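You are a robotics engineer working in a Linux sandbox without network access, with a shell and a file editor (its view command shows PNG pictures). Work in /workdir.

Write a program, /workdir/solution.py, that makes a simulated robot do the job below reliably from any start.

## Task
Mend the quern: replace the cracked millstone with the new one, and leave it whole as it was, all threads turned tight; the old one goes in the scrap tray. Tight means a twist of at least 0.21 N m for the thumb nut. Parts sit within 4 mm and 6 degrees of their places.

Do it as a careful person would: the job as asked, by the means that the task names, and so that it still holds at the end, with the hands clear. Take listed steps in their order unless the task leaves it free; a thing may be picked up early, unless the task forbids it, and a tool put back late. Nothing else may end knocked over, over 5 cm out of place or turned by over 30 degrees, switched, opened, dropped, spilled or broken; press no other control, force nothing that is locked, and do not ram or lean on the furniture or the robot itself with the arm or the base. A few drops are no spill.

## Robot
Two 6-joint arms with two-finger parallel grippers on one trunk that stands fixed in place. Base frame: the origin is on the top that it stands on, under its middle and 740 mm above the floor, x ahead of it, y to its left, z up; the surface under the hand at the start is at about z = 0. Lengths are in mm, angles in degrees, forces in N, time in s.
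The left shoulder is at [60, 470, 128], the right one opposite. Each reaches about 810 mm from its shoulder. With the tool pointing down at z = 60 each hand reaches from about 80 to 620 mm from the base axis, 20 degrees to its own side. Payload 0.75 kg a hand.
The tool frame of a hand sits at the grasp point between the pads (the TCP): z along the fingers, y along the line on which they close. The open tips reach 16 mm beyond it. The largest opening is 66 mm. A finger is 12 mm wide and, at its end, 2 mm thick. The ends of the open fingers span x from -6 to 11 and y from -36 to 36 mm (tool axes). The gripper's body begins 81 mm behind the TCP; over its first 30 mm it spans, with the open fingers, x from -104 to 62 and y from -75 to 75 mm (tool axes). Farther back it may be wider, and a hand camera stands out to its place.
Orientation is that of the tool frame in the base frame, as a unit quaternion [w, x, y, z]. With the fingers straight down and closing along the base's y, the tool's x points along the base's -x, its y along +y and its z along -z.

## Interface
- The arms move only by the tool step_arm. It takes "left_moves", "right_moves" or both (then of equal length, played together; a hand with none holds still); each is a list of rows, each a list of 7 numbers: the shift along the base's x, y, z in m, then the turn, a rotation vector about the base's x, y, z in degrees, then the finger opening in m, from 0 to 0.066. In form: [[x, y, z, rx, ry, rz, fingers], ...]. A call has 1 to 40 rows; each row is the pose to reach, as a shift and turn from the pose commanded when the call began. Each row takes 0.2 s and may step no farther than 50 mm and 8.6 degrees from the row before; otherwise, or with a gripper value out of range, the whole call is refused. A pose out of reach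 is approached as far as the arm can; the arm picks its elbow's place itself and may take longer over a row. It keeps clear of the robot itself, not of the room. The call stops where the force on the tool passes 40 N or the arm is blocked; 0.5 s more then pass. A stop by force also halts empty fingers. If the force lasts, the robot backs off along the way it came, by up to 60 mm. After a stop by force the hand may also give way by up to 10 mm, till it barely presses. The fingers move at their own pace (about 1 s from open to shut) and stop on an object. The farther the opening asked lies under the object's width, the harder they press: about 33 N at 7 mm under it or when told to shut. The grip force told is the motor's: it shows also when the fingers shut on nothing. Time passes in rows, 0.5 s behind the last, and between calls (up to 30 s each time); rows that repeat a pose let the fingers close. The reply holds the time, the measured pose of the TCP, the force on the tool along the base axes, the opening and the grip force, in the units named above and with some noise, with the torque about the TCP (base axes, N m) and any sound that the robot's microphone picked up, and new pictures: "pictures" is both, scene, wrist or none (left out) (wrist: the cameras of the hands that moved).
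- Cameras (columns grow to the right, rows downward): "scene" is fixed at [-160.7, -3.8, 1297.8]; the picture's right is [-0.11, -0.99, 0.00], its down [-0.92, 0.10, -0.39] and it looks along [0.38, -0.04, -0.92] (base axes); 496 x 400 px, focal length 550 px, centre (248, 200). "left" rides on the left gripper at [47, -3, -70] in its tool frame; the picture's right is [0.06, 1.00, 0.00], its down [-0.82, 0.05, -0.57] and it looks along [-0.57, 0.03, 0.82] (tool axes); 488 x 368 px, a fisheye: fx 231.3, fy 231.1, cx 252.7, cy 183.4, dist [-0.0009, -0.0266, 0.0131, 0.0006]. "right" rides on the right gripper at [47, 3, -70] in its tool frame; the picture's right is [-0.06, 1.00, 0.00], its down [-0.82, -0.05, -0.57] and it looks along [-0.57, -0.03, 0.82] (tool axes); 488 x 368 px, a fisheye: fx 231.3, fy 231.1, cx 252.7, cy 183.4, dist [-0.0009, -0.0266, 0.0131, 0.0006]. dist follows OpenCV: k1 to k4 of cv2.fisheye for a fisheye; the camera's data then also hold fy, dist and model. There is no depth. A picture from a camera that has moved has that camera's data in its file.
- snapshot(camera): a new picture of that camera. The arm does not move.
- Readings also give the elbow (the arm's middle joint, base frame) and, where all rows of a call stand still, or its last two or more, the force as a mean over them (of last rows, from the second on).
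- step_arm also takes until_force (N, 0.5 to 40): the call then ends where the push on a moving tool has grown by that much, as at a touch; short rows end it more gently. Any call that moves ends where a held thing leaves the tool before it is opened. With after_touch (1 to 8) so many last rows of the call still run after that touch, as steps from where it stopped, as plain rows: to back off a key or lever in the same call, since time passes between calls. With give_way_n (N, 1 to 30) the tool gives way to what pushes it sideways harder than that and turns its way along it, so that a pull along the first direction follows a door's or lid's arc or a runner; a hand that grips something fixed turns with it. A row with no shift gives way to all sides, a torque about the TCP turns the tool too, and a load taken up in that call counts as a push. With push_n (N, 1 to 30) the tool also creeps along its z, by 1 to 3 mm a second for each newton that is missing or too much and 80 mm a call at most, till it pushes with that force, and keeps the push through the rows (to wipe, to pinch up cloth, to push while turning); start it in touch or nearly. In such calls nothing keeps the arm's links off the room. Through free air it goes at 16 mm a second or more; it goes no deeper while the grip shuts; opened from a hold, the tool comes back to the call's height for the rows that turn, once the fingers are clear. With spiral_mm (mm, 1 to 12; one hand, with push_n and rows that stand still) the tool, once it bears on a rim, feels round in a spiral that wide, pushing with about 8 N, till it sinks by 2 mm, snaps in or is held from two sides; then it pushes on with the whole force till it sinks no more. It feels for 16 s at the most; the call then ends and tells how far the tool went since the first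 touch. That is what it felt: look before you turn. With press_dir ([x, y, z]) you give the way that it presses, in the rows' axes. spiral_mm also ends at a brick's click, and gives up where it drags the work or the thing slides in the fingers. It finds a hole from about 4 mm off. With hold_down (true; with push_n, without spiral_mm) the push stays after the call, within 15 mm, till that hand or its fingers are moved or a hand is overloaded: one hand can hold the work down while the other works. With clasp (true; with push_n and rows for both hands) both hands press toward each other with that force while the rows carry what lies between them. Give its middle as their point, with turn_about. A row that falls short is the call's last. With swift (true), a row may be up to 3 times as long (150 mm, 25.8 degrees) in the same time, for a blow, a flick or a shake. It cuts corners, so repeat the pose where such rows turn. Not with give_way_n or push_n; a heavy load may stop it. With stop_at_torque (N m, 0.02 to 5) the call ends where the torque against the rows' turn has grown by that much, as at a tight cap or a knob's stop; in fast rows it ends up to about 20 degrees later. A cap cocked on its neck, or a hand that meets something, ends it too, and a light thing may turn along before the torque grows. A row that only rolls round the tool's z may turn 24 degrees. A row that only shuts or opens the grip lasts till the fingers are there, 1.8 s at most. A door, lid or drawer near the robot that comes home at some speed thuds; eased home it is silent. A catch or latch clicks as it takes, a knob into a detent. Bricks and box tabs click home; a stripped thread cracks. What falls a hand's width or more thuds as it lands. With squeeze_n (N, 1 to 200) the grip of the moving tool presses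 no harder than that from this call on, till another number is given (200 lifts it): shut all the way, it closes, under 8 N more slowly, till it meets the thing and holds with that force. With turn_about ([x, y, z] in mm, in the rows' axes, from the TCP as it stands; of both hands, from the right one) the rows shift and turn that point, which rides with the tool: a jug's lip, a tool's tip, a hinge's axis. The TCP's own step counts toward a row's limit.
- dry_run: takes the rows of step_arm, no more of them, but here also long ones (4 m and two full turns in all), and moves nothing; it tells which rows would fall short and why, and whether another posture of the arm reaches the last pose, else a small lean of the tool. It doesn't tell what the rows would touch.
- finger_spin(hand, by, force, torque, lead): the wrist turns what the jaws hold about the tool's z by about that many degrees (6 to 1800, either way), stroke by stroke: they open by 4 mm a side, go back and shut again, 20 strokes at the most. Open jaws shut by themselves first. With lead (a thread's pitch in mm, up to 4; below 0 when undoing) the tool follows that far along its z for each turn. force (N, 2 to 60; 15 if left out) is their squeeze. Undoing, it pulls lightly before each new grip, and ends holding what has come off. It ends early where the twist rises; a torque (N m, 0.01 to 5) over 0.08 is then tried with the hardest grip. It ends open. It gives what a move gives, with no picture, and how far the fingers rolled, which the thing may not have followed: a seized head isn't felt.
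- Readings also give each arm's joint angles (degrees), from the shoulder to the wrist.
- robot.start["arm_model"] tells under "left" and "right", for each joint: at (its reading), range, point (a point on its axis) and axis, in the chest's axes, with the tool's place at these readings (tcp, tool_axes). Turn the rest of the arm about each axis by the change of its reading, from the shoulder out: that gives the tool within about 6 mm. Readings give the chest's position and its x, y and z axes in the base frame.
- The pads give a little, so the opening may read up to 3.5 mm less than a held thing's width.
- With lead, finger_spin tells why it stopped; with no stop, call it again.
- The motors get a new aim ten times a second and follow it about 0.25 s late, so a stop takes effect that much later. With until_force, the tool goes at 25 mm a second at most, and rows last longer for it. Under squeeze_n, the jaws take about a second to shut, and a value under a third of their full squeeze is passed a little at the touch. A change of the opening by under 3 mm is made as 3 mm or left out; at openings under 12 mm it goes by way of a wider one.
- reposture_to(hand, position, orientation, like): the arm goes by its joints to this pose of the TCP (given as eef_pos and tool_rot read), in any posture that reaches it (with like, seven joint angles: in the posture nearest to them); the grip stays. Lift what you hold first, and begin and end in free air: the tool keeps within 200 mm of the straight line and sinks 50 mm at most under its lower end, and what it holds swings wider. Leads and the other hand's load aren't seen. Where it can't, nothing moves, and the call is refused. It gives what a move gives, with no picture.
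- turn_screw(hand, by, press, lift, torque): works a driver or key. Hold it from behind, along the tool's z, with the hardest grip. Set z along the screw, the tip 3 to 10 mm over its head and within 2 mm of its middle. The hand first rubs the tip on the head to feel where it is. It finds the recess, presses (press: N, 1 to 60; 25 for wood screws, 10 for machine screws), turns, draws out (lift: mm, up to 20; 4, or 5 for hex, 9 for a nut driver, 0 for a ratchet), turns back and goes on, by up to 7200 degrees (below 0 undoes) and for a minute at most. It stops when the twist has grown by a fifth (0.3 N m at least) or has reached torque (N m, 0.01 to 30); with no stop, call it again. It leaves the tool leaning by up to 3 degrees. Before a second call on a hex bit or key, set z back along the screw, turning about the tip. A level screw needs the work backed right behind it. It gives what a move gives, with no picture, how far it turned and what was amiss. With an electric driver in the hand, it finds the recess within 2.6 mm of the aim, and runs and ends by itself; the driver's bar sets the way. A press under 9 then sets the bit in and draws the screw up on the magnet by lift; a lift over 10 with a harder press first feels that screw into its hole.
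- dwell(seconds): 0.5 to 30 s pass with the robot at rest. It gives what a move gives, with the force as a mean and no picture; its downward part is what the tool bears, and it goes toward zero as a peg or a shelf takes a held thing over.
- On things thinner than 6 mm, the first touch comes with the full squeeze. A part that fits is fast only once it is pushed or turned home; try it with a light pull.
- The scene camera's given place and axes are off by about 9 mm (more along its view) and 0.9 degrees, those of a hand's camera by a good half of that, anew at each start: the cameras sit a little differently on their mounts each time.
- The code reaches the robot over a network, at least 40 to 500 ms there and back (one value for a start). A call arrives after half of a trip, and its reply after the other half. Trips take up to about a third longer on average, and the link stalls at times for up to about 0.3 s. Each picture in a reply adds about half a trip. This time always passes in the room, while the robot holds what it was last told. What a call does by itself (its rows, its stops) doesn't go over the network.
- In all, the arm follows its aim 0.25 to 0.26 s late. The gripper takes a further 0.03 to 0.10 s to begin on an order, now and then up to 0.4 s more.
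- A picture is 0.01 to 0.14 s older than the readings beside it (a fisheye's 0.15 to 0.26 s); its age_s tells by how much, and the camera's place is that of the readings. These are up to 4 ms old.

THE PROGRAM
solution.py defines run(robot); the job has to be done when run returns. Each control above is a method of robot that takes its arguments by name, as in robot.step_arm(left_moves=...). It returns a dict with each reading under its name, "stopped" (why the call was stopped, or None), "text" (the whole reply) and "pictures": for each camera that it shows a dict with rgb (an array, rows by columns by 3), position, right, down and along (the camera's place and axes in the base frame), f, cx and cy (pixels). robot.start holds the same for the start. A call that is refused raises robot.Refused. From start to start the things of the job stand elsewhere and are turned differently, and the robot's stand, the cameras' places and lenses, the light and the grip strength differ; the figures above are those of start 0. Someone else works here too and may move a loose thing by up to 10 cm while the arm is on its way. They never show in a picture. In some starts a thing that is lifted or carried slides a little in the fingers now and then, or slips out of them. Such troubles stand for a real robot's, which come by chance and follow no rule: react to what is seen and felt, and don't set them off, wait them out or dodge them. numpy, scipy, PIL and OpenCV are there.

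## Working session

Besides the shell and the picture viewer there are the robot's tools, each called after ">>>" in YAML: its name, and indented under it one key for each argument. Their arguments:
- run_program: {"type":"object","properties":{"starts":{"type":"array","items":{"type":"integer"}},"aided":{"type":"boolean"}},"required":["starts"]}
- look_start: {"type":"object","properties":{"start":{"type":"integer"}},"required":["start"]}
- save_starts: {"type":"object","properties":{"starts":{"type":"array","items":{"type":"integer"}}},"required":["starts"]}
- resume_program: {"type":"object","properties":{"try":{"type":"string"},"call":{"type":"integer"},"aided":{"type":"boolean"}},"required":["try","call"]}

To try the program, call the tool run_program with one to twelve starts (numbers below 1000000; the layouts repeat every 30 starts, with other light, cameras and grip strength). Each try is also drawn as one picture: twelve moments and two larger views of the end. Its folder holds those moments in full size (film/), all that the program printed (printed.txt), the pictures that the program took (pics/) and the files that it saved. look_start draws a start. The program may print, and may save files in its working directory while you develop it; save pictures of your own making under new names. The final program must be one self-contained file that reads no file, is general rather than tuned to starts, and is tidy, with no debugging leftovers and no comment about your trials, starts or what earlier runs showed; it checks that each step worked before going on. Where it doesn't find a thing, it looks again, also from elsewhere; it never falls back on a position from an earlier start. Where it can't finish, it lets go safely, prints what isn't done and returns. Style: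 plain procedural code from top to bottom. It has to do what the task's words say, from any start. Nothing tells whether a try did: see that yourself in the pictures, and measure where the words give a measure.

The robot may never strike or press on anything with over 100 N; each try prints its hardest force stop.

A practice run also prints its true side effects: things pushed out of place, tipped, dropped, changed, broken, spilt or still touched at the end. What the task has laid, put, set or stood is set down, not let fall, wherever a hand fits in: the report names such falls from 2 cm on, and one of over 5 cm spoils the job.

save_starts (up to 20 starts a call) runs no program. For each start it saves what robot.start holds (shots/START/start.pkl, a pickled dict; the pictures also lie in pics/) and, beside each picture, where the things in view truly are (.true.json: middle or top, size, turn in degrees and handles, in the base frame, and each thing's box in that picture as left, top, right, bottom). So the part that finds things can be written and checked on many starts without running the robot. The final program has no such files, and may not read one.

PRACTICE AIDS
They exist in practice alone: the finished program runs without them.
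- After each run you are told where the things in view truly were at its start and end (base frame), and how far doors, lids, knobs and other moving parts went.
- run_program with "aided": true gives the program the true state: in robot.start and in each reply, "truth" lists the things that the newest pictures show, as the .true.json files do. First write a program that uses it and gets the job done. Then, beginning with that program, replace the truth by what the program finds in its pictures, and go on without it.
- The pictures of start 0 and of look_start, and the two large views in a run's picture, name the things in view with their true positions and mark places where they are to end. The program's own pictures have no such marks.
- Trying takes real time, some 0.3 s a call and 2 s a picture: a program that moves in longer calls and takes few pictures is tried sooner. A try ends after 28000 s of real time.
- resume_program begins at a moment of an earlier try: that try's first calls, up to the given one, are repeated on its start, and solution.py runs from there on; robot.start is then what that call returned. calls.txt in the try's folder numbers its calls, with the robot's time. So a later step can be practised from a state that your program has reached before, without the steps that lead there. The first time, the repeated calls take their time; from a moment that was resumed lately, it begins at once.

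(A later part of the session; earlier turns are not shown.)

```bash
cd /workdir && cat src/a_head.py src/b_pose.py src/c_motion.py
```

```text
"""Mend the quern: nut and crank off, cracked stone to the tray, new stone on, crank and nut back.

Each arm first calibrates itself on pictures of the quern. Parts are found by fitting their
outlines to the pictures. Lengths are in mm, angles in degrees, poses are 4 x 4 matrices.
"""
from contextlib import suppress
from itertools import product
from types import SimpleNamespace

import cv2
import numpy as np

HANDS = ("left", "right")
OPEN, JAWS, NUT_JAWS = 66.0, 52.0, 44.0      # finger openings: widest, round a part, round the mounted nut
STROKE = 160.0                 # the wrist rolls this far to either side
SEATED, TIGHT = 0.15, 0.36     # N m: the twist that ends a stroke, and the one that the nut is given
TIP = 16.0                     # the fingers reach this far beyond the TCP
BOARD_Z = 11.0
SLIDE = 28                     # pixels that an outline is slid in a search
DOWN = np.diag([-1.0, 1.0, -1.0, 1.0])

# Solids in a part's own frame, whose origin is the middle of its underside:
# ("box", x0, x1, y0, y1, z0, z1), ("rod", x, y, radius, z0, z1) and ("tube" or "lip", inner, outer, z0, z1).
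# A "spot" (given like a rod) is a round hole in a face, a "slot" (given like a box) a square one.
BASE = [("box", -78, 78, -78, 78, 0, 26.1), ("tube", 59, 63.3, 26.1, 47), ("lip", 56.1, 64.9, 45, 53.7),
        ("rod", 0, 0, 45.9, 26.1, 54), ("rod", 0, 0, 5, 54, 125.5)]
STONE = [("rod", 0, 0, 45, 0, 23), ("rod", 0, 0, 13, 23, 48.8), ("box", -8, 8, -8, 8, 48.8, 56.8),
         ("spot", 17.3, 10, 3.5, 23.2, 23.2), ("spot", -17.3, 10, 3.5, 23.2, 23.2), ("spot", 0, -20, 3.5, 23.2, 23.2),
         ("spot", 0, 0, 5.6, -0.2, -0.2)]
CRANK = [("box", -14.8, 14.8, -14.8, 14.8, 0, 9.1), ("slot", -8.2, 8.2, -8.2, 8.2, 9.1, 9.1),
         ("box", -63, 84.6, -7.8, 7.8, 0, 8), ("rod", -63.3, 0, 18.5, 0, 14.3), ("rod", 75.3, 0, 9.7, 24, 44.1)]
NUT = [("rod", 0, 0, 14.9, 2.5, 12.4), ("spot", 0, 0, 5.2, 12.6, 12.6)]
TRAY = [("box", -67.5, 67.5, -67.5, 67.5, 0, 22)]
STONE_SEAT, CRANK_SEAT, NUT_SEAT, SPINDLE_TOP = 54.0, 103.2, 112.2, 127.0     # heights over the base's underside
LEDGES = (26.0, 54.0, 77.0, 111.0)           # likewise: where a fallen part may come to lie on the quern

# A finger, as x, y (outward from its pad) and z in the tool frame: its end and the corners of its hull.
FINGER_END = [(8, 0, 16), (-2, 0, 16)]
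FINGER_HULL = [(9, 0, 16), (-2.5, 0, 16), (9, 2, 16), (-16, 0, -70), (22, 0, -70), (22, 45, -55), (22, 34, -36)]

# Points on the open hand that have to stay clear of things: on its fingers, and on its body and camera.
FINGER_EDGES = np.vstack([(np.linspace(end, root, 14) + [0, JAWS / 2, 0]) * [1, side, 1] for side in (-1, 1)
                          for end, root in [((-6, 3, 16), (-14, 34, -36)), ((11, 3, 16), (22, 34, -36)),
                                            ((-6, 0, 16), (-16, 0, -70)), ((11, 0, 16), (22, 0, -70))]])
HAND_HULL = ([(x, y, -81) for x in np.linspace(-104, 62, 12) for y in np.linspace(-75, 75, 11)]
             + [(x, y, -55) for x in (35, 70) for y in (-20, 20)]
             + [(x, side * (y + JAWS / 2), z) for x, y, z in FINGER_HULL[3:] for side in (-1, 1)])

INWARD = 77.0                  # the first joint turns this far before the arm meets the trunk
SLACK = np.array([0.25, 1.6, 0.3, 0.1, 0.1, 0.4])    # friction band of each joint
LEAD = 4.2                     # a command that leads the shoulder by more lifts no harder
BURDEN = 415.0                 # the longest lever at which the shoulder lifts a stone with ease
SAG = np.array([0.0, 0.1, -0.45, 0.0, 0.0, 0.0])     # bend of each joint at 300 mm of lever

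# Calibration views: lean, roll, swing round the quern and distance.
VIEWPOINTS = [(0, 0, 0, 170), (0, 80, 0, 0), (0, 160, 0, 0), (32, 150, 0, 0), (30, 50, 35, 0), (38, 0, 0, 170),
              (30, -50, -35, 0), (0, -150, 0, 0), (0, -70, 0, 0), (10, 0, 0, 0)]
LOOKOUTS = [(250, 330), (170, 250), (330, 170), (220, 110)]     # where a hand looks for a lost part: x and y to its side

S = SimpleNamespace()                                # what is known in this run


class Stuck(Exception):
    """A step that could not be done."""


class Slipped(Exception):
    """The held part has left the fingers."""


# ---------------------------------------------------------------- poses and kinematics

def pose(shift=(0, 0, 0), turn=(0, 0, 0)):
    T = np.eye(4)
    T[:3, :3] = cv2.Rodrigues(np.radians(np.array(turn, float)))[0]
    T[:3, 3] = shift
    return T


def step(v):
    return pose(v[:3], v[3:])


def up(z):
    return pose((0, 0, z))


def spin(angle):
    return pose(turn=(0, 0, angle))


def inv(T):
    return np.linalg.inv(T)


def put(T, points):
    return np.asarray(points, float) @ T[:3, :3].T + T[:3, 3]


def rotvec(R):
    v = np.array([R[2, 1] - R[1, 2], R[0, 2] - R[2, 0], R[1, 0] - R[0, 1]]) / 2
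    sine, cosine = np.linalg.norm(v), (R[0, 0] + R[1, 1] + R[2, 2] - 1) / 2
    if cosine < -0.9:
        return np.degrees(cv2.Rodrigues(R[:3, :3].copy())[0].ravel())
    return np.degrees(v * (np.arctan2(sine, cosine) / sine if sine > 1e-9 else 1.0))


def gap(A, B):
    """Shift and turn, in the outer frame, that take pose B to pose A."""
    return np.r_[A[:3, 3] - B[:3, 3], rotvec(A[:3, :3] @ B[:3, :3].T)]


def moved(T, v):
    M = pose(turn=v[3:]) @ T
    M[:3, 3] = T[:3, 3] + v[:3]
    return M


def wrap(angle, period=360.0):
    return (angle + period / 2) % period - period / 2


def yaw_of(T):
    return np.degrees(np.arctan2(T[1, 0], T[0, 0]))


def tilt_of(T):
    return np.degrees(np.arccos(np.clip(T[2, 2], -1, 1)))


def apart(A, B):
    return np.hypot(*(A[:2, 3] - B[:2, 3]))


def forward(arm, q):
    """Tool pose and Jacobian (per degree) at the joint angles q."""
    T, axes, points = np.eye(4), [], []
    for axis, point, angle in zip(arm.axes, arm.points, q - arm.zero):
        axes.append(T[:3, :3] @ axis)
        points.append(put(T, point))
        joint = pose(turn=axis * angle)
        joint[:3, 3] = point - joint[:3, :3] @ point
        T = T @ joint
    T = T @ arm.tool
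    return T, np.c_[np.radians(np.cross(axes, T[:3, 3] - np.array(points))), axes].T


def inverse(arm, T, q):
    """Joint angles near q for the tool pose T, or None."""
    for _ in range(40):
        now, J = forward(arm, q)
        change = np.linalg.solve(J.T @ J + 1e-4 * np.eye(6), J.T @ gap(T, now))
        q = q + change * min(1.0, 25.0 / (abs(change).max() + 1e-9))
        if abs(change).max() < 1e-3:
            return q if np.linalg.norm(gap(T, now)) < 0.1 else None
    return None


def bend(arm, q):
    return SAG * forward(arm, q)[1][2] / np.radians(300.0)


def lever(arm, q):
    """How far from the shoulder the weight of the loaded arm acts."""
    return abs(np.degrees(forward(arm, q)[1][2] @ [0, 1, -0.36, 0, -0.27, 0]))


def true_pose(arm, q):
    return forward(arm, q + arm.offsets + bend(arm, q))[0]


def joints_for(arm, T, spare=3.0):
    """Joint readings at which the tool truly is at T, or None if a joint has not so many degrees to spare."""
    side = np.sign(arm.points[0][1])
    q = np.array([-side * heading(arm, T), 10.0, 90.0, 0.0, 70.0, 0.0])
    q = inverse(arm, T, q)
    if q is None:
        return None
    q = wrap(q - arm.offsets - bend(arm, q))
    margin = np.maximum([0, 5, 13, 0, 0, 0], spare)
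    return q if ((q > arm.limits[:, 0] + margin) & (q < arm.limits[:, 1] - margin)).all() else None


def heading(arm, T):
    d = T[:2, 3] - arm.points[0][:2]
    return np.degrees(np.arctan2(d[1], d[0]))


def stretch(arm, T):
    return apart(T, pose(arm.points[0]))


def aim(arm, point, lean=0.0, roll=0.0):
    """Tool pose at a point: fingers down, leaning away from the shoulder, camera on the shoulder's side."""
    at = pose(point)
    return at @ spin(heading(arm, at)) @ pose(turn=(0, -lean, 0)) @ spin(roll) @ DOWN


def make_arm(hand, start):
    model, used = start["arm_model"][hand], [0, 1, 3, 4, 5, 6]
    chest = np.array(start["chest position"])
    tool = pose(np.array(model["tcp"]) + chest, rotvec(np.array(model["tool_axes"]).T))
    axes = np.array(model["axis"])[used]
    arm = SimpleNamespace(name=hand, tool=tool, axes=axes / np.linalg.norm(axes, axis=1, keepdims=True),
                          points=np.array(model["point"])[used] + chest, zero=np.array(model["at"])[used],
                          limits=np.array(model["range"])[used], offsets=np.zeros(6), slack=SLACK / 2,
                          fingers=OPEN, load=None, held=None)
    arm.limits[0, 1] = INWARD
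    read_arm(arm, start)
    arm.command = arm.q
    arm.mount = inv(arm.read) @ camera_pose(start["pictures"][hand])
    return arm


def read_arm(arm, reply):
    w, *v = np.array(reply[arm.name + "_tool_rot"], float)
    size = np.linalg.norm(v)
    arm.read = pose(reply[arm.name + "_eef_pos"], np.array(v) / size * 2 * np.degrees(np.arctan2(size, w)))
    rough = np.delete(reply[arm.name + "_joint angles"], 2)
    fine = inverse(arm, arm.read, rough)
    arm.q = rough if fine is None else fine
    arm.at = true_pose(arm, arm.q)
    arm.width = reply[arm.name + "_grip_width"]
    arm.force, arm.twist = reply[arm.name + "_wrist_force"], reply[arm.name + "_torque"][2]


# ---------------------------------------------------------------- motion

def call(control, **arguments):
    reply = getattr(S.robot, control)(**arguments)
    for arm in S.arms.values():
        read_arm(arm, reply)
        if arm.load is not None:
            arm.load.at = arm.at @ arm.held
    return reply


def lead(arm):
    """How far the command leads the joints, friction aside."""
    return arm.command - arm.q - arm.slack


def send(arm, goals, offset=None, **options):
    """Plays joint goals, one a row, and takes up each joint's friction ahead of its move.

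    The command leads the goals by offset; if none is given, by as much as it leads the joints now."""
    last, origin, rows = arm.q, forward(arm, arm.command)[0], []
    offset = lead(arm) if offset is None else offset
    offset[1] = max(offset[1], -LEAD)
    for q in goals:
        arm.slack = np.clip(arm.slack + 8 * (q - last), 0, SLACK)
        before, arm.command, last = arm.command, q + offset + arm.slack, q
        stride = np.linalg.norm(gap(forward(arm, arm.command)[0], forward(arm, before)[0]).reshape(2, 3), axis=1)
        limit = [47, 23 if np.allclose(before[:5], arm.command[:5]) else 8]
        for command in np.linspace(before, arm.command, int(max(stride / limit)) + 2)[1:]:
            change = gap(forward(arm, command)[0], origin)
            rows.append([*map(float, change / [1000, 1000, 1000, 1, 1, 1]), arm.fingers / 1000])
    reply = call("step_arm", **{arm.name + "_moves": rows}, pictures="none", **options)
    if "out of reach" in reply["text"] or "push_n" in options:
        arm.command = arm.q + offset + arm.slack
    arm.slack = np.clip(arm.slack + last - arm.q, 0, SLACK)
    if reply["stopped"]:
        arm.command, arm.slack = arm.q - [0, 0.4, 0.2, 0, 0, 0], SLACK * [0.5, 1, 1, 0.5, 0.5, 0.5]
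    return reply


def path(arm, start, end, pace):
    """Joint goals that take the tool along a straight line, easing in at the end.

    An outstretched arm goes slowly, the more so with a heavy load."""
    a, b = true_pose(arm, start)[:3, 3], true_pose(arm, end)[:3, 3]
    count, goals = int(np.linalg.norm(b - a) / pace) + 1, [start]
    for f in np.r_[np.arange(1, count), count - 0.3, count] / count:
        q = start + f * (end - start)
        straight = inverse(arm, pose(a + f * (b - a) - true_pose(arm, q)[:3, 3]) @ forward(arm, q)[0], q)
        q = q if straight is None or abs(straight - q).max() > 25 else straight
        change = forward(arm, q)[1] * (q - goals[-1])
        rate = max(0.25, (q[2] - 25) / 50) * (1 if arm.load is not None and arm.load.heavy else 4)
        pieces = max(np.linalg.norm(change[:3].sum(1)) / 32, np.linalg.norm(change[3:].sum(1)) / 6,
                     *abs(q - goals[-1]) / np.minimum(6, [6, rate, 2 * rate, 6, 6, 6]))
        goals += list(np.linspace(goals[-1], q, int(pieces) + 2)[1:])
    return goals[1:]


def glide(arm, T, pace=25.0):
    """Moves the tool straight to T, leaning only if it must, and aiming anew after each stretch. Returns the last reply."""
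    end = joints_for(arm, T, 1)
    end = joints_for(arm, leaned(arm, T), 1) if end is None else end
    if end is None:
        raise Stuck(f"the {arm.name} arm does not reach {np.round(T[:3, 3])}")
    for _ in range(12):
        goals = path(arm, arm.q, end, pace)
        reply = send(arm, goals if len(goals) <= 24 else goals[:18])
        if arm.load is not None:
            check_load(arm)
        if reply["stopped"] or len(goals) <= 24:
            break
    return reply


def settle(arm, T, across=0.6, along=1.0, tries=8):
    """Creeps to T, sparing the sticky shoulder and elbow where it can. Tells whether it got there."""
    weight, free = 1 / np.array([across, across, along, 0.7, 0.7, 0.7]), lead(arm)
    for left in range(tries, -1, -1):
        error = gap(T, arm.at) * weight
        if max(np.hypot(*error[:2]), abs(error[2]), np.hypot(*error[3:5]), abs(error[5])) < 1:
            return True
        if arm.force[2] > 9:
            send(arm, [arm.q] * 2, offset=free)
            break
        if left:
            J, options = forward(arm, arm.q)[1] * weight[:, None], []
            for moving in ([1, 1, 1, 1, 1, 1], [1, 0, 1, 1, 1, 1], [1, 1, 0, 1, 1, 1], [1, 0, 0, 1, 1, 1]):
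                change = np.linalg.lstsq(J * moving, error, rcond=None)[0]
                options.append((np.sum((error - J @ change) ** 2) + 0.3 * (moving[1] + moving[2]), change))
            change = 0.85 * min(options, key=lambda option: option[0])[1]
            change *= min(1, 8 / abs(change).max())
            count = 2 + int(np.linalg.norm(gap(T, arm.at)) / 5)
            send(arm, [arm.q + change * k / count for k in range(1, count + 1)])
    return False


def roll(arm, angle, pace=20.0, **options):
    """Turns the wrist alone; a positive angle is counter-clockwise from above."""
    turn = angle * np.sign(forward(arm, arm.q)[1][5, 5]) * np.eye(6)[5]
    calls = int(abs(angle) / 170) + 1
    for _ in range(calls):
        count = int(abs(angle) / calls / pace) + 1
        reply = send(arm, [arm.q + turn * k / count / calls for k in range(1, count + 1)], **options)
        if reply["stopped"]:
            break
    return reply


def rolled(arm):
    """How far the wrist stands from its middle, counter-clockwise from above."""
    return arm.q[5] * np.sign(forward(arm, arm.q)[1][5, 5])


def grip(arm, opening, squeeze=200):
    """Opens or shuts the fingers where the hand stands. Returns their width."""
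    arm.fingers = opening
    send(arm, [arm.q] * 2, squeeze_n=squeeze)
    return arm.width


def photo(arm=None):
    """A new view from a hand's camera, or from the scene camera."""
    call("dwell", seconds=0.5)
    camera = arm.name if arm else "scene"
    return make_view(S.robot.snapshot(camera=camera)["pictures"][camera], arm)


def leaned(arm, T):
    """The pose T, leaning away from the shoulder or toward the trunk as far as the arm needs to reach it."""
    outward, aside = spin(heading(arm, T))[:3, :2].T * [[-np.sign(arm.points[0][1])], [-1]]
    for lean in range(0, 40, 3):
        for axis in (aside, outward, (aside + outward) / np.sqrt(2)):
            if joints_for(arm, up(5) @ moved(T, np.r_[0, 0, 0, lean * axis])) is not None:
                return moved(T, np.r_[0, 0, 0, lean * axis])
    return T


def draw_in(arm):
    """Swings a stone in by the wrist, at its height, where it is too far out for the shoulder to lift."""
    goals = [arm.q]
    while lever(arm, goals[-1]) > BURDEN and len(goals) < 25:
        rise = forward(arm, goals[-1])[1][2]
        goals.append(goals[-1] + [0, 0, -2 * rise[4] / rise[2], 0, 2, 0])
    if len(goals) > 1:
        send(arm, goals[1:])
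        check_load(arm)


def travel(arm, T, pace=28.0):
    """Takes the tool, and what it holds, to T over whatever stands between; after a stop it rises again."""
    for _ in range(6):
        line = np.linspace(arm.at[:2, 3], T[:2, 3], 30)
        if np.linalg.norm(line[0] - line[-1]) > 12:
            near = np.linalg.norm(line - S.base.at[:2, 3], axis=1).min() < (250 if arm.load is S.crank else 170)
            top = BOARD_Z + (65 if not near else CRANK_SEAT + 49 if S.crank.mounted else SPINDLE_TOP)
            height = top + 14 + (TIP if arm.load is None else arm.load.grasp.hang + 8 * arm.load.heavy)
            if arm.at[2, 3] < height - 6:
                glide(arm, leaned(arm, up(height + 2 - arm.at[2, 3]) @ arm.at), pace)
                continue
            if arm.load is not None and arm.load.heavy and stretch(arm, T) < stretch(arm, arm.at) - 30:
                draw_in(arm)
            if T[2, 3] < height - 3 and glide(arm, leaned(arm, up(height - T[2, 3]) @ T), pace)["stopped"]:
                continue
        if not glide(arm, T, pace if T[2, 3] > arm.at[2, 3] - 20 else 15)["stopped"]:
            return
    raise Stuck(f"the {arm.name} arm's way is blocked")


def rest_pose(arm):
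    """A pose beside the board; the farther to that side the scene camera stands, the farther out."""
    side = np.sign(arm.points[0][1])
    out = np.clip(480 + (side * S.eye[1] - 400) * 480 / S.eye[2], 440, 620)
    return aim(arm, (290 - 0.3 * (out - 440), side * out, 250))


def withdraw(arm):
    """Takes a hand up and out to its side, clear of the work and of the scene camera's view."""
    if apart(arm.at, rest_pose(arm)) > 40:
        if arm.at[2, 3] < 200:
            glide(arm, leaned(arm, up(205 - arm.at[2, 3]) @ arm.at))
        glide(arm, rest_pose(arm), 32)


def align_command(arm):
    """Sets the arm's commanded pose anew, so that the program knows it exactly."""
    T = forward(arm, arm.command)[0]
    turn = np.radians(rotvec(T[:3, :3]))
    half = np.linalg.norm(turn) / 2
    with suppress(S.robot.Refused):
        call("reposture_to", hand=arm.name, position=T[:3, 3].tolist(),
             orientation=[float(np.cos(half)), *(np.sin(half) / 2 / half * turn).tolist()])
```

```bash
cd /workdir && cat src/d_vision.py src/e_calib.py
```

```text
# ---------------------------------------------------------------- cameras and outlines

def camera_pose(picture):
    return pose(picture["position"], rotvec(np.array([picture["right"], picture["down"], picture["along"]]).T))


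def project(lens, P):
    """Pixels of points given in the camera's frame."""
    r = np.hypot(P[..., 0], P[..., 1]) + 1e-9
    if lens.get("model") == "fisheye":
        angle = np.arctan2(r, P[..., 2])
        scale = angle * np.polyval([*lens["dist"][::-1], 1.0], angle ** 2) / r
    else:
        scale = 1 / np.maximum(P[..., 2], 1.0)
    return P[..., :2] * scale[..., None] * [lens["f"], lens.get("fy", lens["f"])] + [lens["cx"], lens["cy"]]


def ray(lens, pixel):
    v = (np.asarray(pixel, float) - [lens["cx"], lens["cy"]]) / [lens["f"], lens.get("fy", lens["f"])]
    r = np.hypot(v[..., 0], v[..., 1]) + 1e-9
    angle = np.arctan(r)
    if lens.get("model") == "fisheye":
        for _ in range(8):
            angle = r / np.polyval([*lens["dist"][::-1], 1.0], angle ** 2)
    return np.concatenate([v * (np.sin(angle) / r)[..., None], np.cos(angle)[..., None]], -1)


def make_view(picture, arm=None):
    """A picture with its camera's pose, a colour-stressed copy and the mask of its usable pixels."""
    rgb = np.asarray(picture["rgb"], np.float32)
    grey = rgb.mean(2, keepdims=True)
    view = SimpleNamespace(lens=picture, rgb=rgb, vivid=cv2.GaussianBlur(2 * rgb - grey, (0, 0), 0.7), arm=arm,
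                           clear=np.zeros(rgb.shape[:2], np.uint8))
    view.clear[3:-3, 3:-3] = 1
    if arm is None:
        view.at = S.scene_fix @ camera_pose(picture)
        return view
    view.q, view.at = arm.q, arm.at @ arm.mount
    rows, columns = np.indices(view.clear.shape)
    view.clear[np.hypot(columns - picture["cx"], rows - picture["cy"]) > 238] = 0
    for side in (-1, 1):
        P = (np.array(FINGER_HULL, float) + [0, arm.width / 2, 0]) * [1, side, 1] - arm.mount[:3, 3]
        ring = P[cv2.convexHull(np.float32(P[:, 1:] / P[:, :1]), returnPoints=False).ravel()] @ arm.mount[:3, :3]
        border = np.int32(project(picture, np.linspace(ring, np.roll(ring, -1, 0), 12, axis=1).reshape(-1, 3)))
        cv2.fillPoly(view.clear, [border], 0)
        cv2.polylines(view.clear, [border], True, 0, 7)
    return view


def usable(view, pixels):
    p = np.round(pixels).astype(int)
    return view.clear[p[..., 1].clip(0, view.clear.shape[0] - 1), p[..., 0].clip(0, view.clear.shape[1] - 1)] > 0


def circle(x, y, radius, z, count):
    a = np.arange(count) * 2 * np.pi / count
    return np.c_[x + radius * np.cos(a), y + radius * np.sin(a), np.full(count, z)], np.c_[-np.sin(a), np.cos(a), 0 * a]


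def segment(a, b, count):
    a, b = np.array(a, float), np.array(b, float)
    return a + (b - a) * (np.arange(count)[:, None] + 0.5) / count, np.tile((b - a) / np.linalg.norm(b - a), (count, 1))


def edges(solid, eye):
    """Points and directions along the edges and silhouettes of a solid."""
    kind, z0, z1 = solid[0], solid[-2], solid[-1]
    if kind in ("box", "slot"):
        x0, x1, y0, y1 = solid[1:5]
        corners, found = [(x0, y0), (x1, y0), (x1, y1), (x0, y1)], []
        for a, b in zip(corners, corners[1:] + corners[:1]):
            count = 3 + 5 * round(np.hypot(a[0] - b[0], a[1] - b[1]) / 20)
            found.append(segment((*a, z1), (*b, z1), count))
            if kind == "box":
                found += [segment((*a, z0), (*b, z0), count), segment((*a, z0), (*a, z1), 3)]
        return found
    if kind == "lip":
        P, along = circle(0, 0, (solid[1] + solid[2]) / 2, (z0 + z1) / 2, 60)
        out = np.cross(along, P - eye)
        out *= (solid[2] - solid[1]) / 2 / np.linalg.norm(out, axis=1, keepdims=True)
        return [(P + out, along), (P - out, along)]
    if kind == "spot":
        return [circle(*solid[1:5], 12)]
    x, y, radius = solid[1:4] if kind == "rod" else (0, 0, solid[2])
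    found = [circle(x, y, radius, z, 60 if radius > 25 else 28) for z in ((z0, z1) if kind == "rod" else (z0,))]
    for side in (-1, 1):
        a = np.arctan2(eye[1] - y, eye[0] - x) + side * np.arccos(min(1, radius / np.hypot(eye[0] - x, eye[1] - y)))
        rim = x + radius * np.cos(a), y + radius * np.sin(a)
        found.append(segment((*rim, z0), (*rim, z1), 6))
    return found


def between(start, d, low, high):
    d = np.where(abs(d) < 1e-9, 1e-9, d)
    return np.minimum((low - start) / d, (high - start) / d), np.maximum((low - start) / d, (high - start) / d)


def within(start, d, radius):
    a, b = (d[:, :2] ** 2).sum(1) + 1e-12, d[:, :2] @ start[:2]
    square = b * b - a * (start[:2] @ start[:2] - radius ** 2)
    root = np.sqrt(np.maximum(square, 0))
    return np.where(square > 0, (-b - root) / a, 9), np.where(square > 0, (-b + root) / a, 9)


def hidden(solids, eye, P):
    """Which points lie behind one of the solids, seen from the eye."""
    d, hit = P - eye, np.zeros(len(P), bool)
    for solid in solids:
        kind = solid[0]
        skin = 1.5 if kind == "lip" else 0.3
        spans = [between(eye[2], d[:, 2], solid[-2] + skin, solid[-1] - skin)]
        if kind == "box":
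            spans += [between(eye[k], d[:, k], solid[1 + 2 * k] + skin, solid[2 + 2 * k] - skin) for k in (0, 1)]
        elif kind == "rod":
            spans.append(within(eye - [solid[1], solid[2], 0], d, solid[3] - skin))
        elif kind in ("spot", "slot"):
            continue
        else:
            spans.append(within(eye, d, solid[2] - skin))
        enter, leave = np.max(spans, 0)[0].clip(0), np.min(spans, 0)[1].clip(None, 1)
        through = enter < leave
        if kind in ("tube", "lip"):
            hole = within(eye, d, solid[1] + skin)
            through &= (enter < hole[0]) | (leave > hole[1])
        hit |= through
    return hit


def outline(view, solids, T, others=()):
    """Visible edge points of a part at the pose T: in the part's frame, as pixels, and their normals."""
    to_camera = inv(view.at) @ T
    eye = inv(to_camera)[:3, 3]
    found = [edge for solid in solids for edge in edges(solid, eye)]
    P, along = np.vstack([e[0] for e in found]), np.vstack([e[1] for e in found])
    seen = ~hidden(solids, eye, P)
    for other, place in others:
        seen &= ~hidden(other, put(inv(place) @ T, eye), put(inv(place) @ T, P))
    return (P[seen], *pixels_and_normals(view.lens, to_camera, P[seen], along[seen]))


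def pixels_and_normals(lens, to_camera, P, along):
    pixels = project(lens, put(to_camera, P))
    tangent = project(lens, put(to_camera, P + 0.1 * along)) - pixels
    return pixels, tangent[:, ::-1] * [-1, 1] / (np.linalg.norm(tangent, axis=1, keepdims=True) + 1e-12)


def nearest_edges(image, pixels, normals, reach):
    """For each pixel the picture's edge along its normal, and how much that edge counts (0 to 1)."""
    s = np.arange(-reach - 1.5, reach + 1.51, 0.5)
    line = pixels[:, None] + normals[:, None] * s[None, :, None]
    aside = (normals[:, ::-1] * [-1, 1])[:, None]
    colour = sum(cv2.remap(image, np.float32(line + k * aside), None, cv2.INTER_LINEAR, borderMode=cv2.BORDER_REPLICATE)
                 for k in (-1.2, 0, 1.2)) / 3
    slope = np.linalg.norm(colour[:, 4:] - colour[:, :-4], axis=2) / np.sqrt(colour[:, 2:-2].mean(2).clip(0) + 15)
    before, here, after, s = slope[:, :-2], slope[:, 1:-1], slope[:, 2:], s[3:-3]
    score = ((here >= before) & (here > after)) * np.minimum(here, 3 + 0.2 * here) * np.exp(-0.85 * (s / reach) ** 2)
    pick = np.arange(len(pixels)), score.argmax(1)
    bow = np.minimum(before[pick] - 2 * here[pick] + after[pick], -1e-6)
    offset = s[pick[1]] + np.clip(0.25 * (before[pick] - after[pick]) / bow, -0.5, 0.5)
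    return pixels + normals * offset[:, None], (score[pick] > 0) * np.clip((here[pick] - 0.5) / 1.5, 0, 1)


def match(view, solids, T, reach, others=()):
    """Pairs a part's visible edge points with edges in the picture."""
    P, pixels, normals = outline(view, solids, T, others)
    keep = usable(view, pixels)
    if not keep.any():
        return P[keep], pixels[keep], normals[keep], np.zeros(0)
    found, weight = nearest_edges(view.vivid, pixels[keep], normals[keep], reach)
    return P[keep], found, normals[keep], weight


def misfit(lens, to_camera, pairs):
    P, found, normals, _ = pairs
    return ((project(lens, put(to_camera, P)) - found) * normals).sum(1)


def refine(views, solids, T, spread, others=(), prior=None, reaches=(8, 6, 4, 3, 3, 2, 2)):
    """Fits a part's pose to the views. spread: how far each of its six values may be from the prior's.

    Returns the pose and the share of its visible outline that the pictures confirm."""
    prior, stiffness = T if prior is None else prior, 4 / np.array(spread, float) ** 2
    for reach in reaches:
        pairs = [match(view, solids, T, reach, others) for view in views]
        weight = np.concatenate([p[3] for p in pairs])
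        if len(weight) < 8:
            return T, 0.0
        for _ in range(3):
            errors = [np.concatenate([misfit(view.lens, inv(view.at) @ T @ step(v), p) for view, p in zip(views, pairs)])
                      for v in np.vstack([np.zeros(6), 1e-3 * np.eye(6)])]
            error, J = errors[0], (np.array(errors[1:]) - errors[0]).T / 1e-3
            w = weight / (1 + (4 * error / reach) ** 2)
            drift = gap(inv(prior) @ T, np.eye(4))
            T = T @ step(-np.linalg.solve(J.T @ (J * w[:, None]) + np.diag(stiffness),
                                          J.T @ (w * error) + stiffness * drift))
    return T, np.sum((abs(error) < 0.9) * np.minimum(1, 3 * weight)) / max(len(weight), 25)


def likeness(view, part):
    """How well each pixel has the part's colour (0 to 1)."""
    logs = np.log(cv2.GaussianBlur(view.rgb, (0, 0), 1) + 6)
    ratios = logs[..., ::2] - logs[..., 1:2]
    return np.max([np.exp(-0.5 * (((ratios - tint[:2]) / tint[2:]) ** 2).sum(2)) for tint in part.tints], 0)


def painted(view, part, T):
    """How well the part's marks have its colour, if it is at T."""
    pixels = project(view.lens, put(inv(view.at) @ T, part.marks))
    column, row = np.round(pixels[usable(view, pixels)]).astype(int).T
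    return np.percentile(likeness(view, part)[row, column], 65) if len(row) else 0.0


def evidence(view, part):
    """Padded maps: how strong the picture's edges are in eight directions, and the part's colour."""
    image = cv2.GaussianBlur(view.vivid, (0, 0), 1)
    scale = 4 * np.sqrt(image.mean(2).clip(0) + 15)
    gx, gy, maps = cv2.Sobel(image, cv2.CV_32F, 1, 0), cv2.Sobel(image, cv2.CV_32F, 0, 1), []
    for a in np.arange(8) * np.pi / 8:
        across, along = gx * np.cos(a) + gy * np.sin(a), gy * np.cos(a) - gx * np.sin(a)
        maps.append(np.clip((np.linalg.norm(across, axis=2) - np.linalg.norm(along, axis=2)) / scale, 0, 1.5))
    maps = [np.where(view.clear > 0, m, 0.15).astype(np.float32) for m in maps + [likeness(view, part)]]
    return [np.pad(cv2.GaussianBlur(m, (0, 0), 1.5), 2 * SLIDE + 1, constant_values=0.15) for m in maps]


def slide(view, maps, part, T):
    """Slides the part's outline over the picture. Returns the best score and the pose there."""
    def mean(layers, pixels):
        corners = np.round(pixels).astype(int).clip(-SLIDE, np.array(view.clear.shape[::-1]) + SLIDE) + SLIDE + 1
        return sum(maps[k][v:v + 2 * SLIDE + 1:2, u:u + 2 * SLIDE + 1:2] for k, (u, v) in zip(layers, corners)) / len(pixels)

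    P, pixels, normals = outline(view, part.solids, T)
    marks = project(view.lens, put(inv(view.at) @ T, part.marks))
    directions = np.round(np.arctan2(normals[:, 1], normals[:, 0]) / np.pi * 8).astype(int) % 8
    score = mean(directions, pixels) * (0.3 + mean([8] * len(marks), marks))
    row, column = np.unravel_index(score.argmax(), score.shape)
    middle, eye = put(T, P.mean(0)), view.at[:3, 3]
    sight = view.at[:3, :3] @ ray(view.lens, project(view.lens, put(inv(view.at), middle)) + 2 * np.array([column, row]) - SLIDE)
    if sight[2] > -0.15:
        return 0.0, T
    return score.max(), pose(eye + sight * (middle[2] - eye[2]) / sight[2] - middle) @ T


def search(view, part, guesses, spread, others=(), allowed=lambda T: True):
    """The best fit of a part near any of the guesses: its pose and how sure it is (0 to 1)."""
    maps, hits = evidence(view, part), [(0, T) for T in guesses]
    for keep in (16, 5):
        hits = sorted((slide(view, maps, part, T) for _, T in hits), key=lambda hit: -hit[0] * allowed(hit[1]))[:keep]
    fits = [refine([view], part.solids, T, spread, others) for _, T in hits]
    return max(((T, share * min(1, 2.5 * painted(view, part, T)) * allowed(T)) for T, share in fits), key=lambda fit: fit[1])


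def around(view, part, centre, radius, attitudes=None):
    """Guesses that cover a square round a point: in these attitudes, or else upright at all turns of the part."""
    spacing = 1.6 * SLIDE * np.linalg.norm(view.at[:3, 3] - centre) / view.lens["f"]
    offsets = spacing * np.arange(-int(radius / spacing + 0.5), int(radius / spacing + 0.5) + 1)
    attitudes = attitudes or [spin(yaw) for yaw in np.arange(0, part.period, 15)]
    return [pose(centre + np.array([x, y, 0])) @ T for x in offsets for y in offsets for T in attitudes]


# ---------------------------------------------------------------- self-calibration

def finger_pairs(arm, views, mount, reach):
    """Pairs the ends of the open fingers with edges in a blend of the views, where only they stand still."""
    blend = cv2.GaussianBlur(np.float32(np.percentile([view.rgb for view in views], 70, axis=0)), (0, 0), 0.7)
    found = [segment(*(np.array(FINGER_END) + [0, OPEN / 2, 0]) * [1, side, 1], 30) for side in (-1, 1)]
    P, along = np.vstack([e[0][3:-3] for e in found]), np.vstack([e[1][3:-3] for e in found])
    pixels, normals = pixels_and_normals(views[0].lens, inv(mount), P, along)
    edge, weight = nearest_edges(blend, pixels, normals, reach)
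    return P, edge, normals, weight


def robust_step(errors, x, spread, scale):
    """A Gauss-Newton step from x that discounts errors beyond scale and holds x near zero by its spread."""
    error = errors(x)
    J = np.array([errors(x + nudge) - error for nudge in 1e-3 * np.eye(len(x))]).T / 1e-3
    weight = np.ones(len(error))
    for _ in range(12):
        change = -np.linalg.solve(J.T @ (J * weight[:, None]) + np.diag(spread ** -2), J.T @ (weight * error) + x / spread ** 2)
        weight = 1 / (1 + ((error + J @ change) / scale) ** 2)
    return x + change


def adjust(views, fits):
    """Finds the joint offsets and camera mounts of both arms and the quern's pose that explain the views.

    fits holds for each view the quern's pose in that camera's frame."""
    arms = list(S.arms.values())
    mounts, quern = [arm.mount for arm in arms], S.base.at
    bends = [bend(view.arm, view.q) for view in views]
    spread = np.r_[np.tile([1.5, 1.5, 1.5, 3, 3, 6, 6, 6, 6, 0.5, 0.5, 0.5], 2), 50, 50, 20]

    def unpack(x):
        placed = [step(x[12 * k + 6:12 * k + 12]) @ mount for k, mount in enumerate(mounts)]
        base = quern @ pose((x[24], x[25], 0), (0, 0, x[26]))
        eyes = [forward(view.arm, view.q + x[12 * k:12 * k + 6] + sag)[0] @ placed[k]
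                for view, sag in zip(views, bends) for k in [HANDS.index(view.arm.name)]]
        return placed, base, eyes

    def pose_errors(x):
        _, base, eyes = unpack(x)
        return np.ravel([gap(eye @ fit @ up(80), base @ up(80)) * [1, 1, 1, 2, 2, 2] for eye, fit in zip(eyes, fits)])

    def edge_errors(x):
        placed, base, eyes = unpack(x)
        errors = [misfit(view.lens, inv(eye) @ base, p) * p[3] for view, eye, p in zip(views, eyes, pairs)]
        errors += [misfit(own[0].lens, inv(mount), p) * p[3] for own, mount, p in zip(by_arm, placed, tips)]
        return np.concatenate(errors)

    x = np.zeros(27)
    for scale in (6, 3, 2):
        x = robust_step(pose_errors, x, spread, scale)
    by_arm = [[view for view in views if view.arm is arm] for arm in arms]
    for reach in (7, 6, 4, 3, 2, 2):
        placed, base, eyes = unpack(x)
        for view, eye in zip(views, eyes):
            view.at = eye
        pairs = [match(view, S.whole.solids, base, reach) for view in views]
        tips = [finger_pairs(arm, own, mount, reach + 1) for arm, own, mount in zip(arms, by_arm, placed)]
        x = robust_step(edge_errors, x, spread, reach / 4)
    placed, S.base.at, eyes = unpack(x)
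    for k, arm in enumerate(arms):
        arm.offsets, arm.mount = x[12 * k:12 * k + 6], placed[k]
        arm.at = true_pose(arm, arm.q)
    for view, eye in zip(views, eyes):
        view.at = eye
    return [np.mean((abs(misfit(view.lens, inv(view.at) @ S.base.at, p)) < 1) & (p[3] > 0.2)) for view, p in zip(views, pairs)]


def viewpoint(arm, target, lean, roll, swing, distance):
    """A tool pose that points at the target from a distance, leaning at least so much."""
    for lean in np.arange(lean, 50, 3):
        T = pose(target) @ spin(swing) @ pose(-target) @ aim(arm, target, lean, roll)
        T = T @ up(-max(distance, (220 - target[2]) / -T[2, 2]))
        if joints_for(arm, T) is not None:
            return T
    return None


def find_quern():
    """The whole quern's rough pose in the scene camera's picture, and that view."""
    for _ in range(3):
        view = photo()
        guesses = around(view, S.whole, np.array([300, 0, BOARD_Z]), 190)
        T, sure = search(view, S.whole, guesses, [30, 30, 0.1, 0.1, 0.1, 10])
        if sure > 0.45:
            return T, view
    raise Stuck("the quern was not found")


def calibrate():
    """Looks at the quern from all round with each hand, and finds where the hands and the quern truly are."""
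    for _ in range(3):
        S.base.at, overview = find_quern()
        rough, views, fits = S.base.at, [], []
        guesses = [rough @ pose((x, y, z), (0, 0, yaw)) for x in (-28, 0, 28) for y in (-28, 0, 28)
                   for z in (-14, 0, 14) for yaw in (-7, 0, 7)]
        for arm in S.arms.values():
            for angles in VIEWPOINTS:
                T = viewpoint(arm, put(rough, (0, 0, 90)), *angles)
                if T is None:
                    continue
                glide(arm, T, 35)
                view = photo(arm)
                fit, sure = search(view, S.whole, guesses, [20, 20, 20, 6, 6, 8])
                if sure > 0.3:
                    views.append(view)
                    fits.append(inv(view.at) @ fit)
            withdraw(arm)
        if min(sum(view.arm is arm for view in views) for arm in S.arms.values()) >= 6:
            shares = adjust(views, fits)
            if np.sort(shares)[1] > 0.45:
                S.scene_fix = pose(S.base.at[:3, 3] - rough[:3, 3]) @ S.scene_fix
                return views, shares
    raise Stuck("the hands could not be calibrated on the quern")
```

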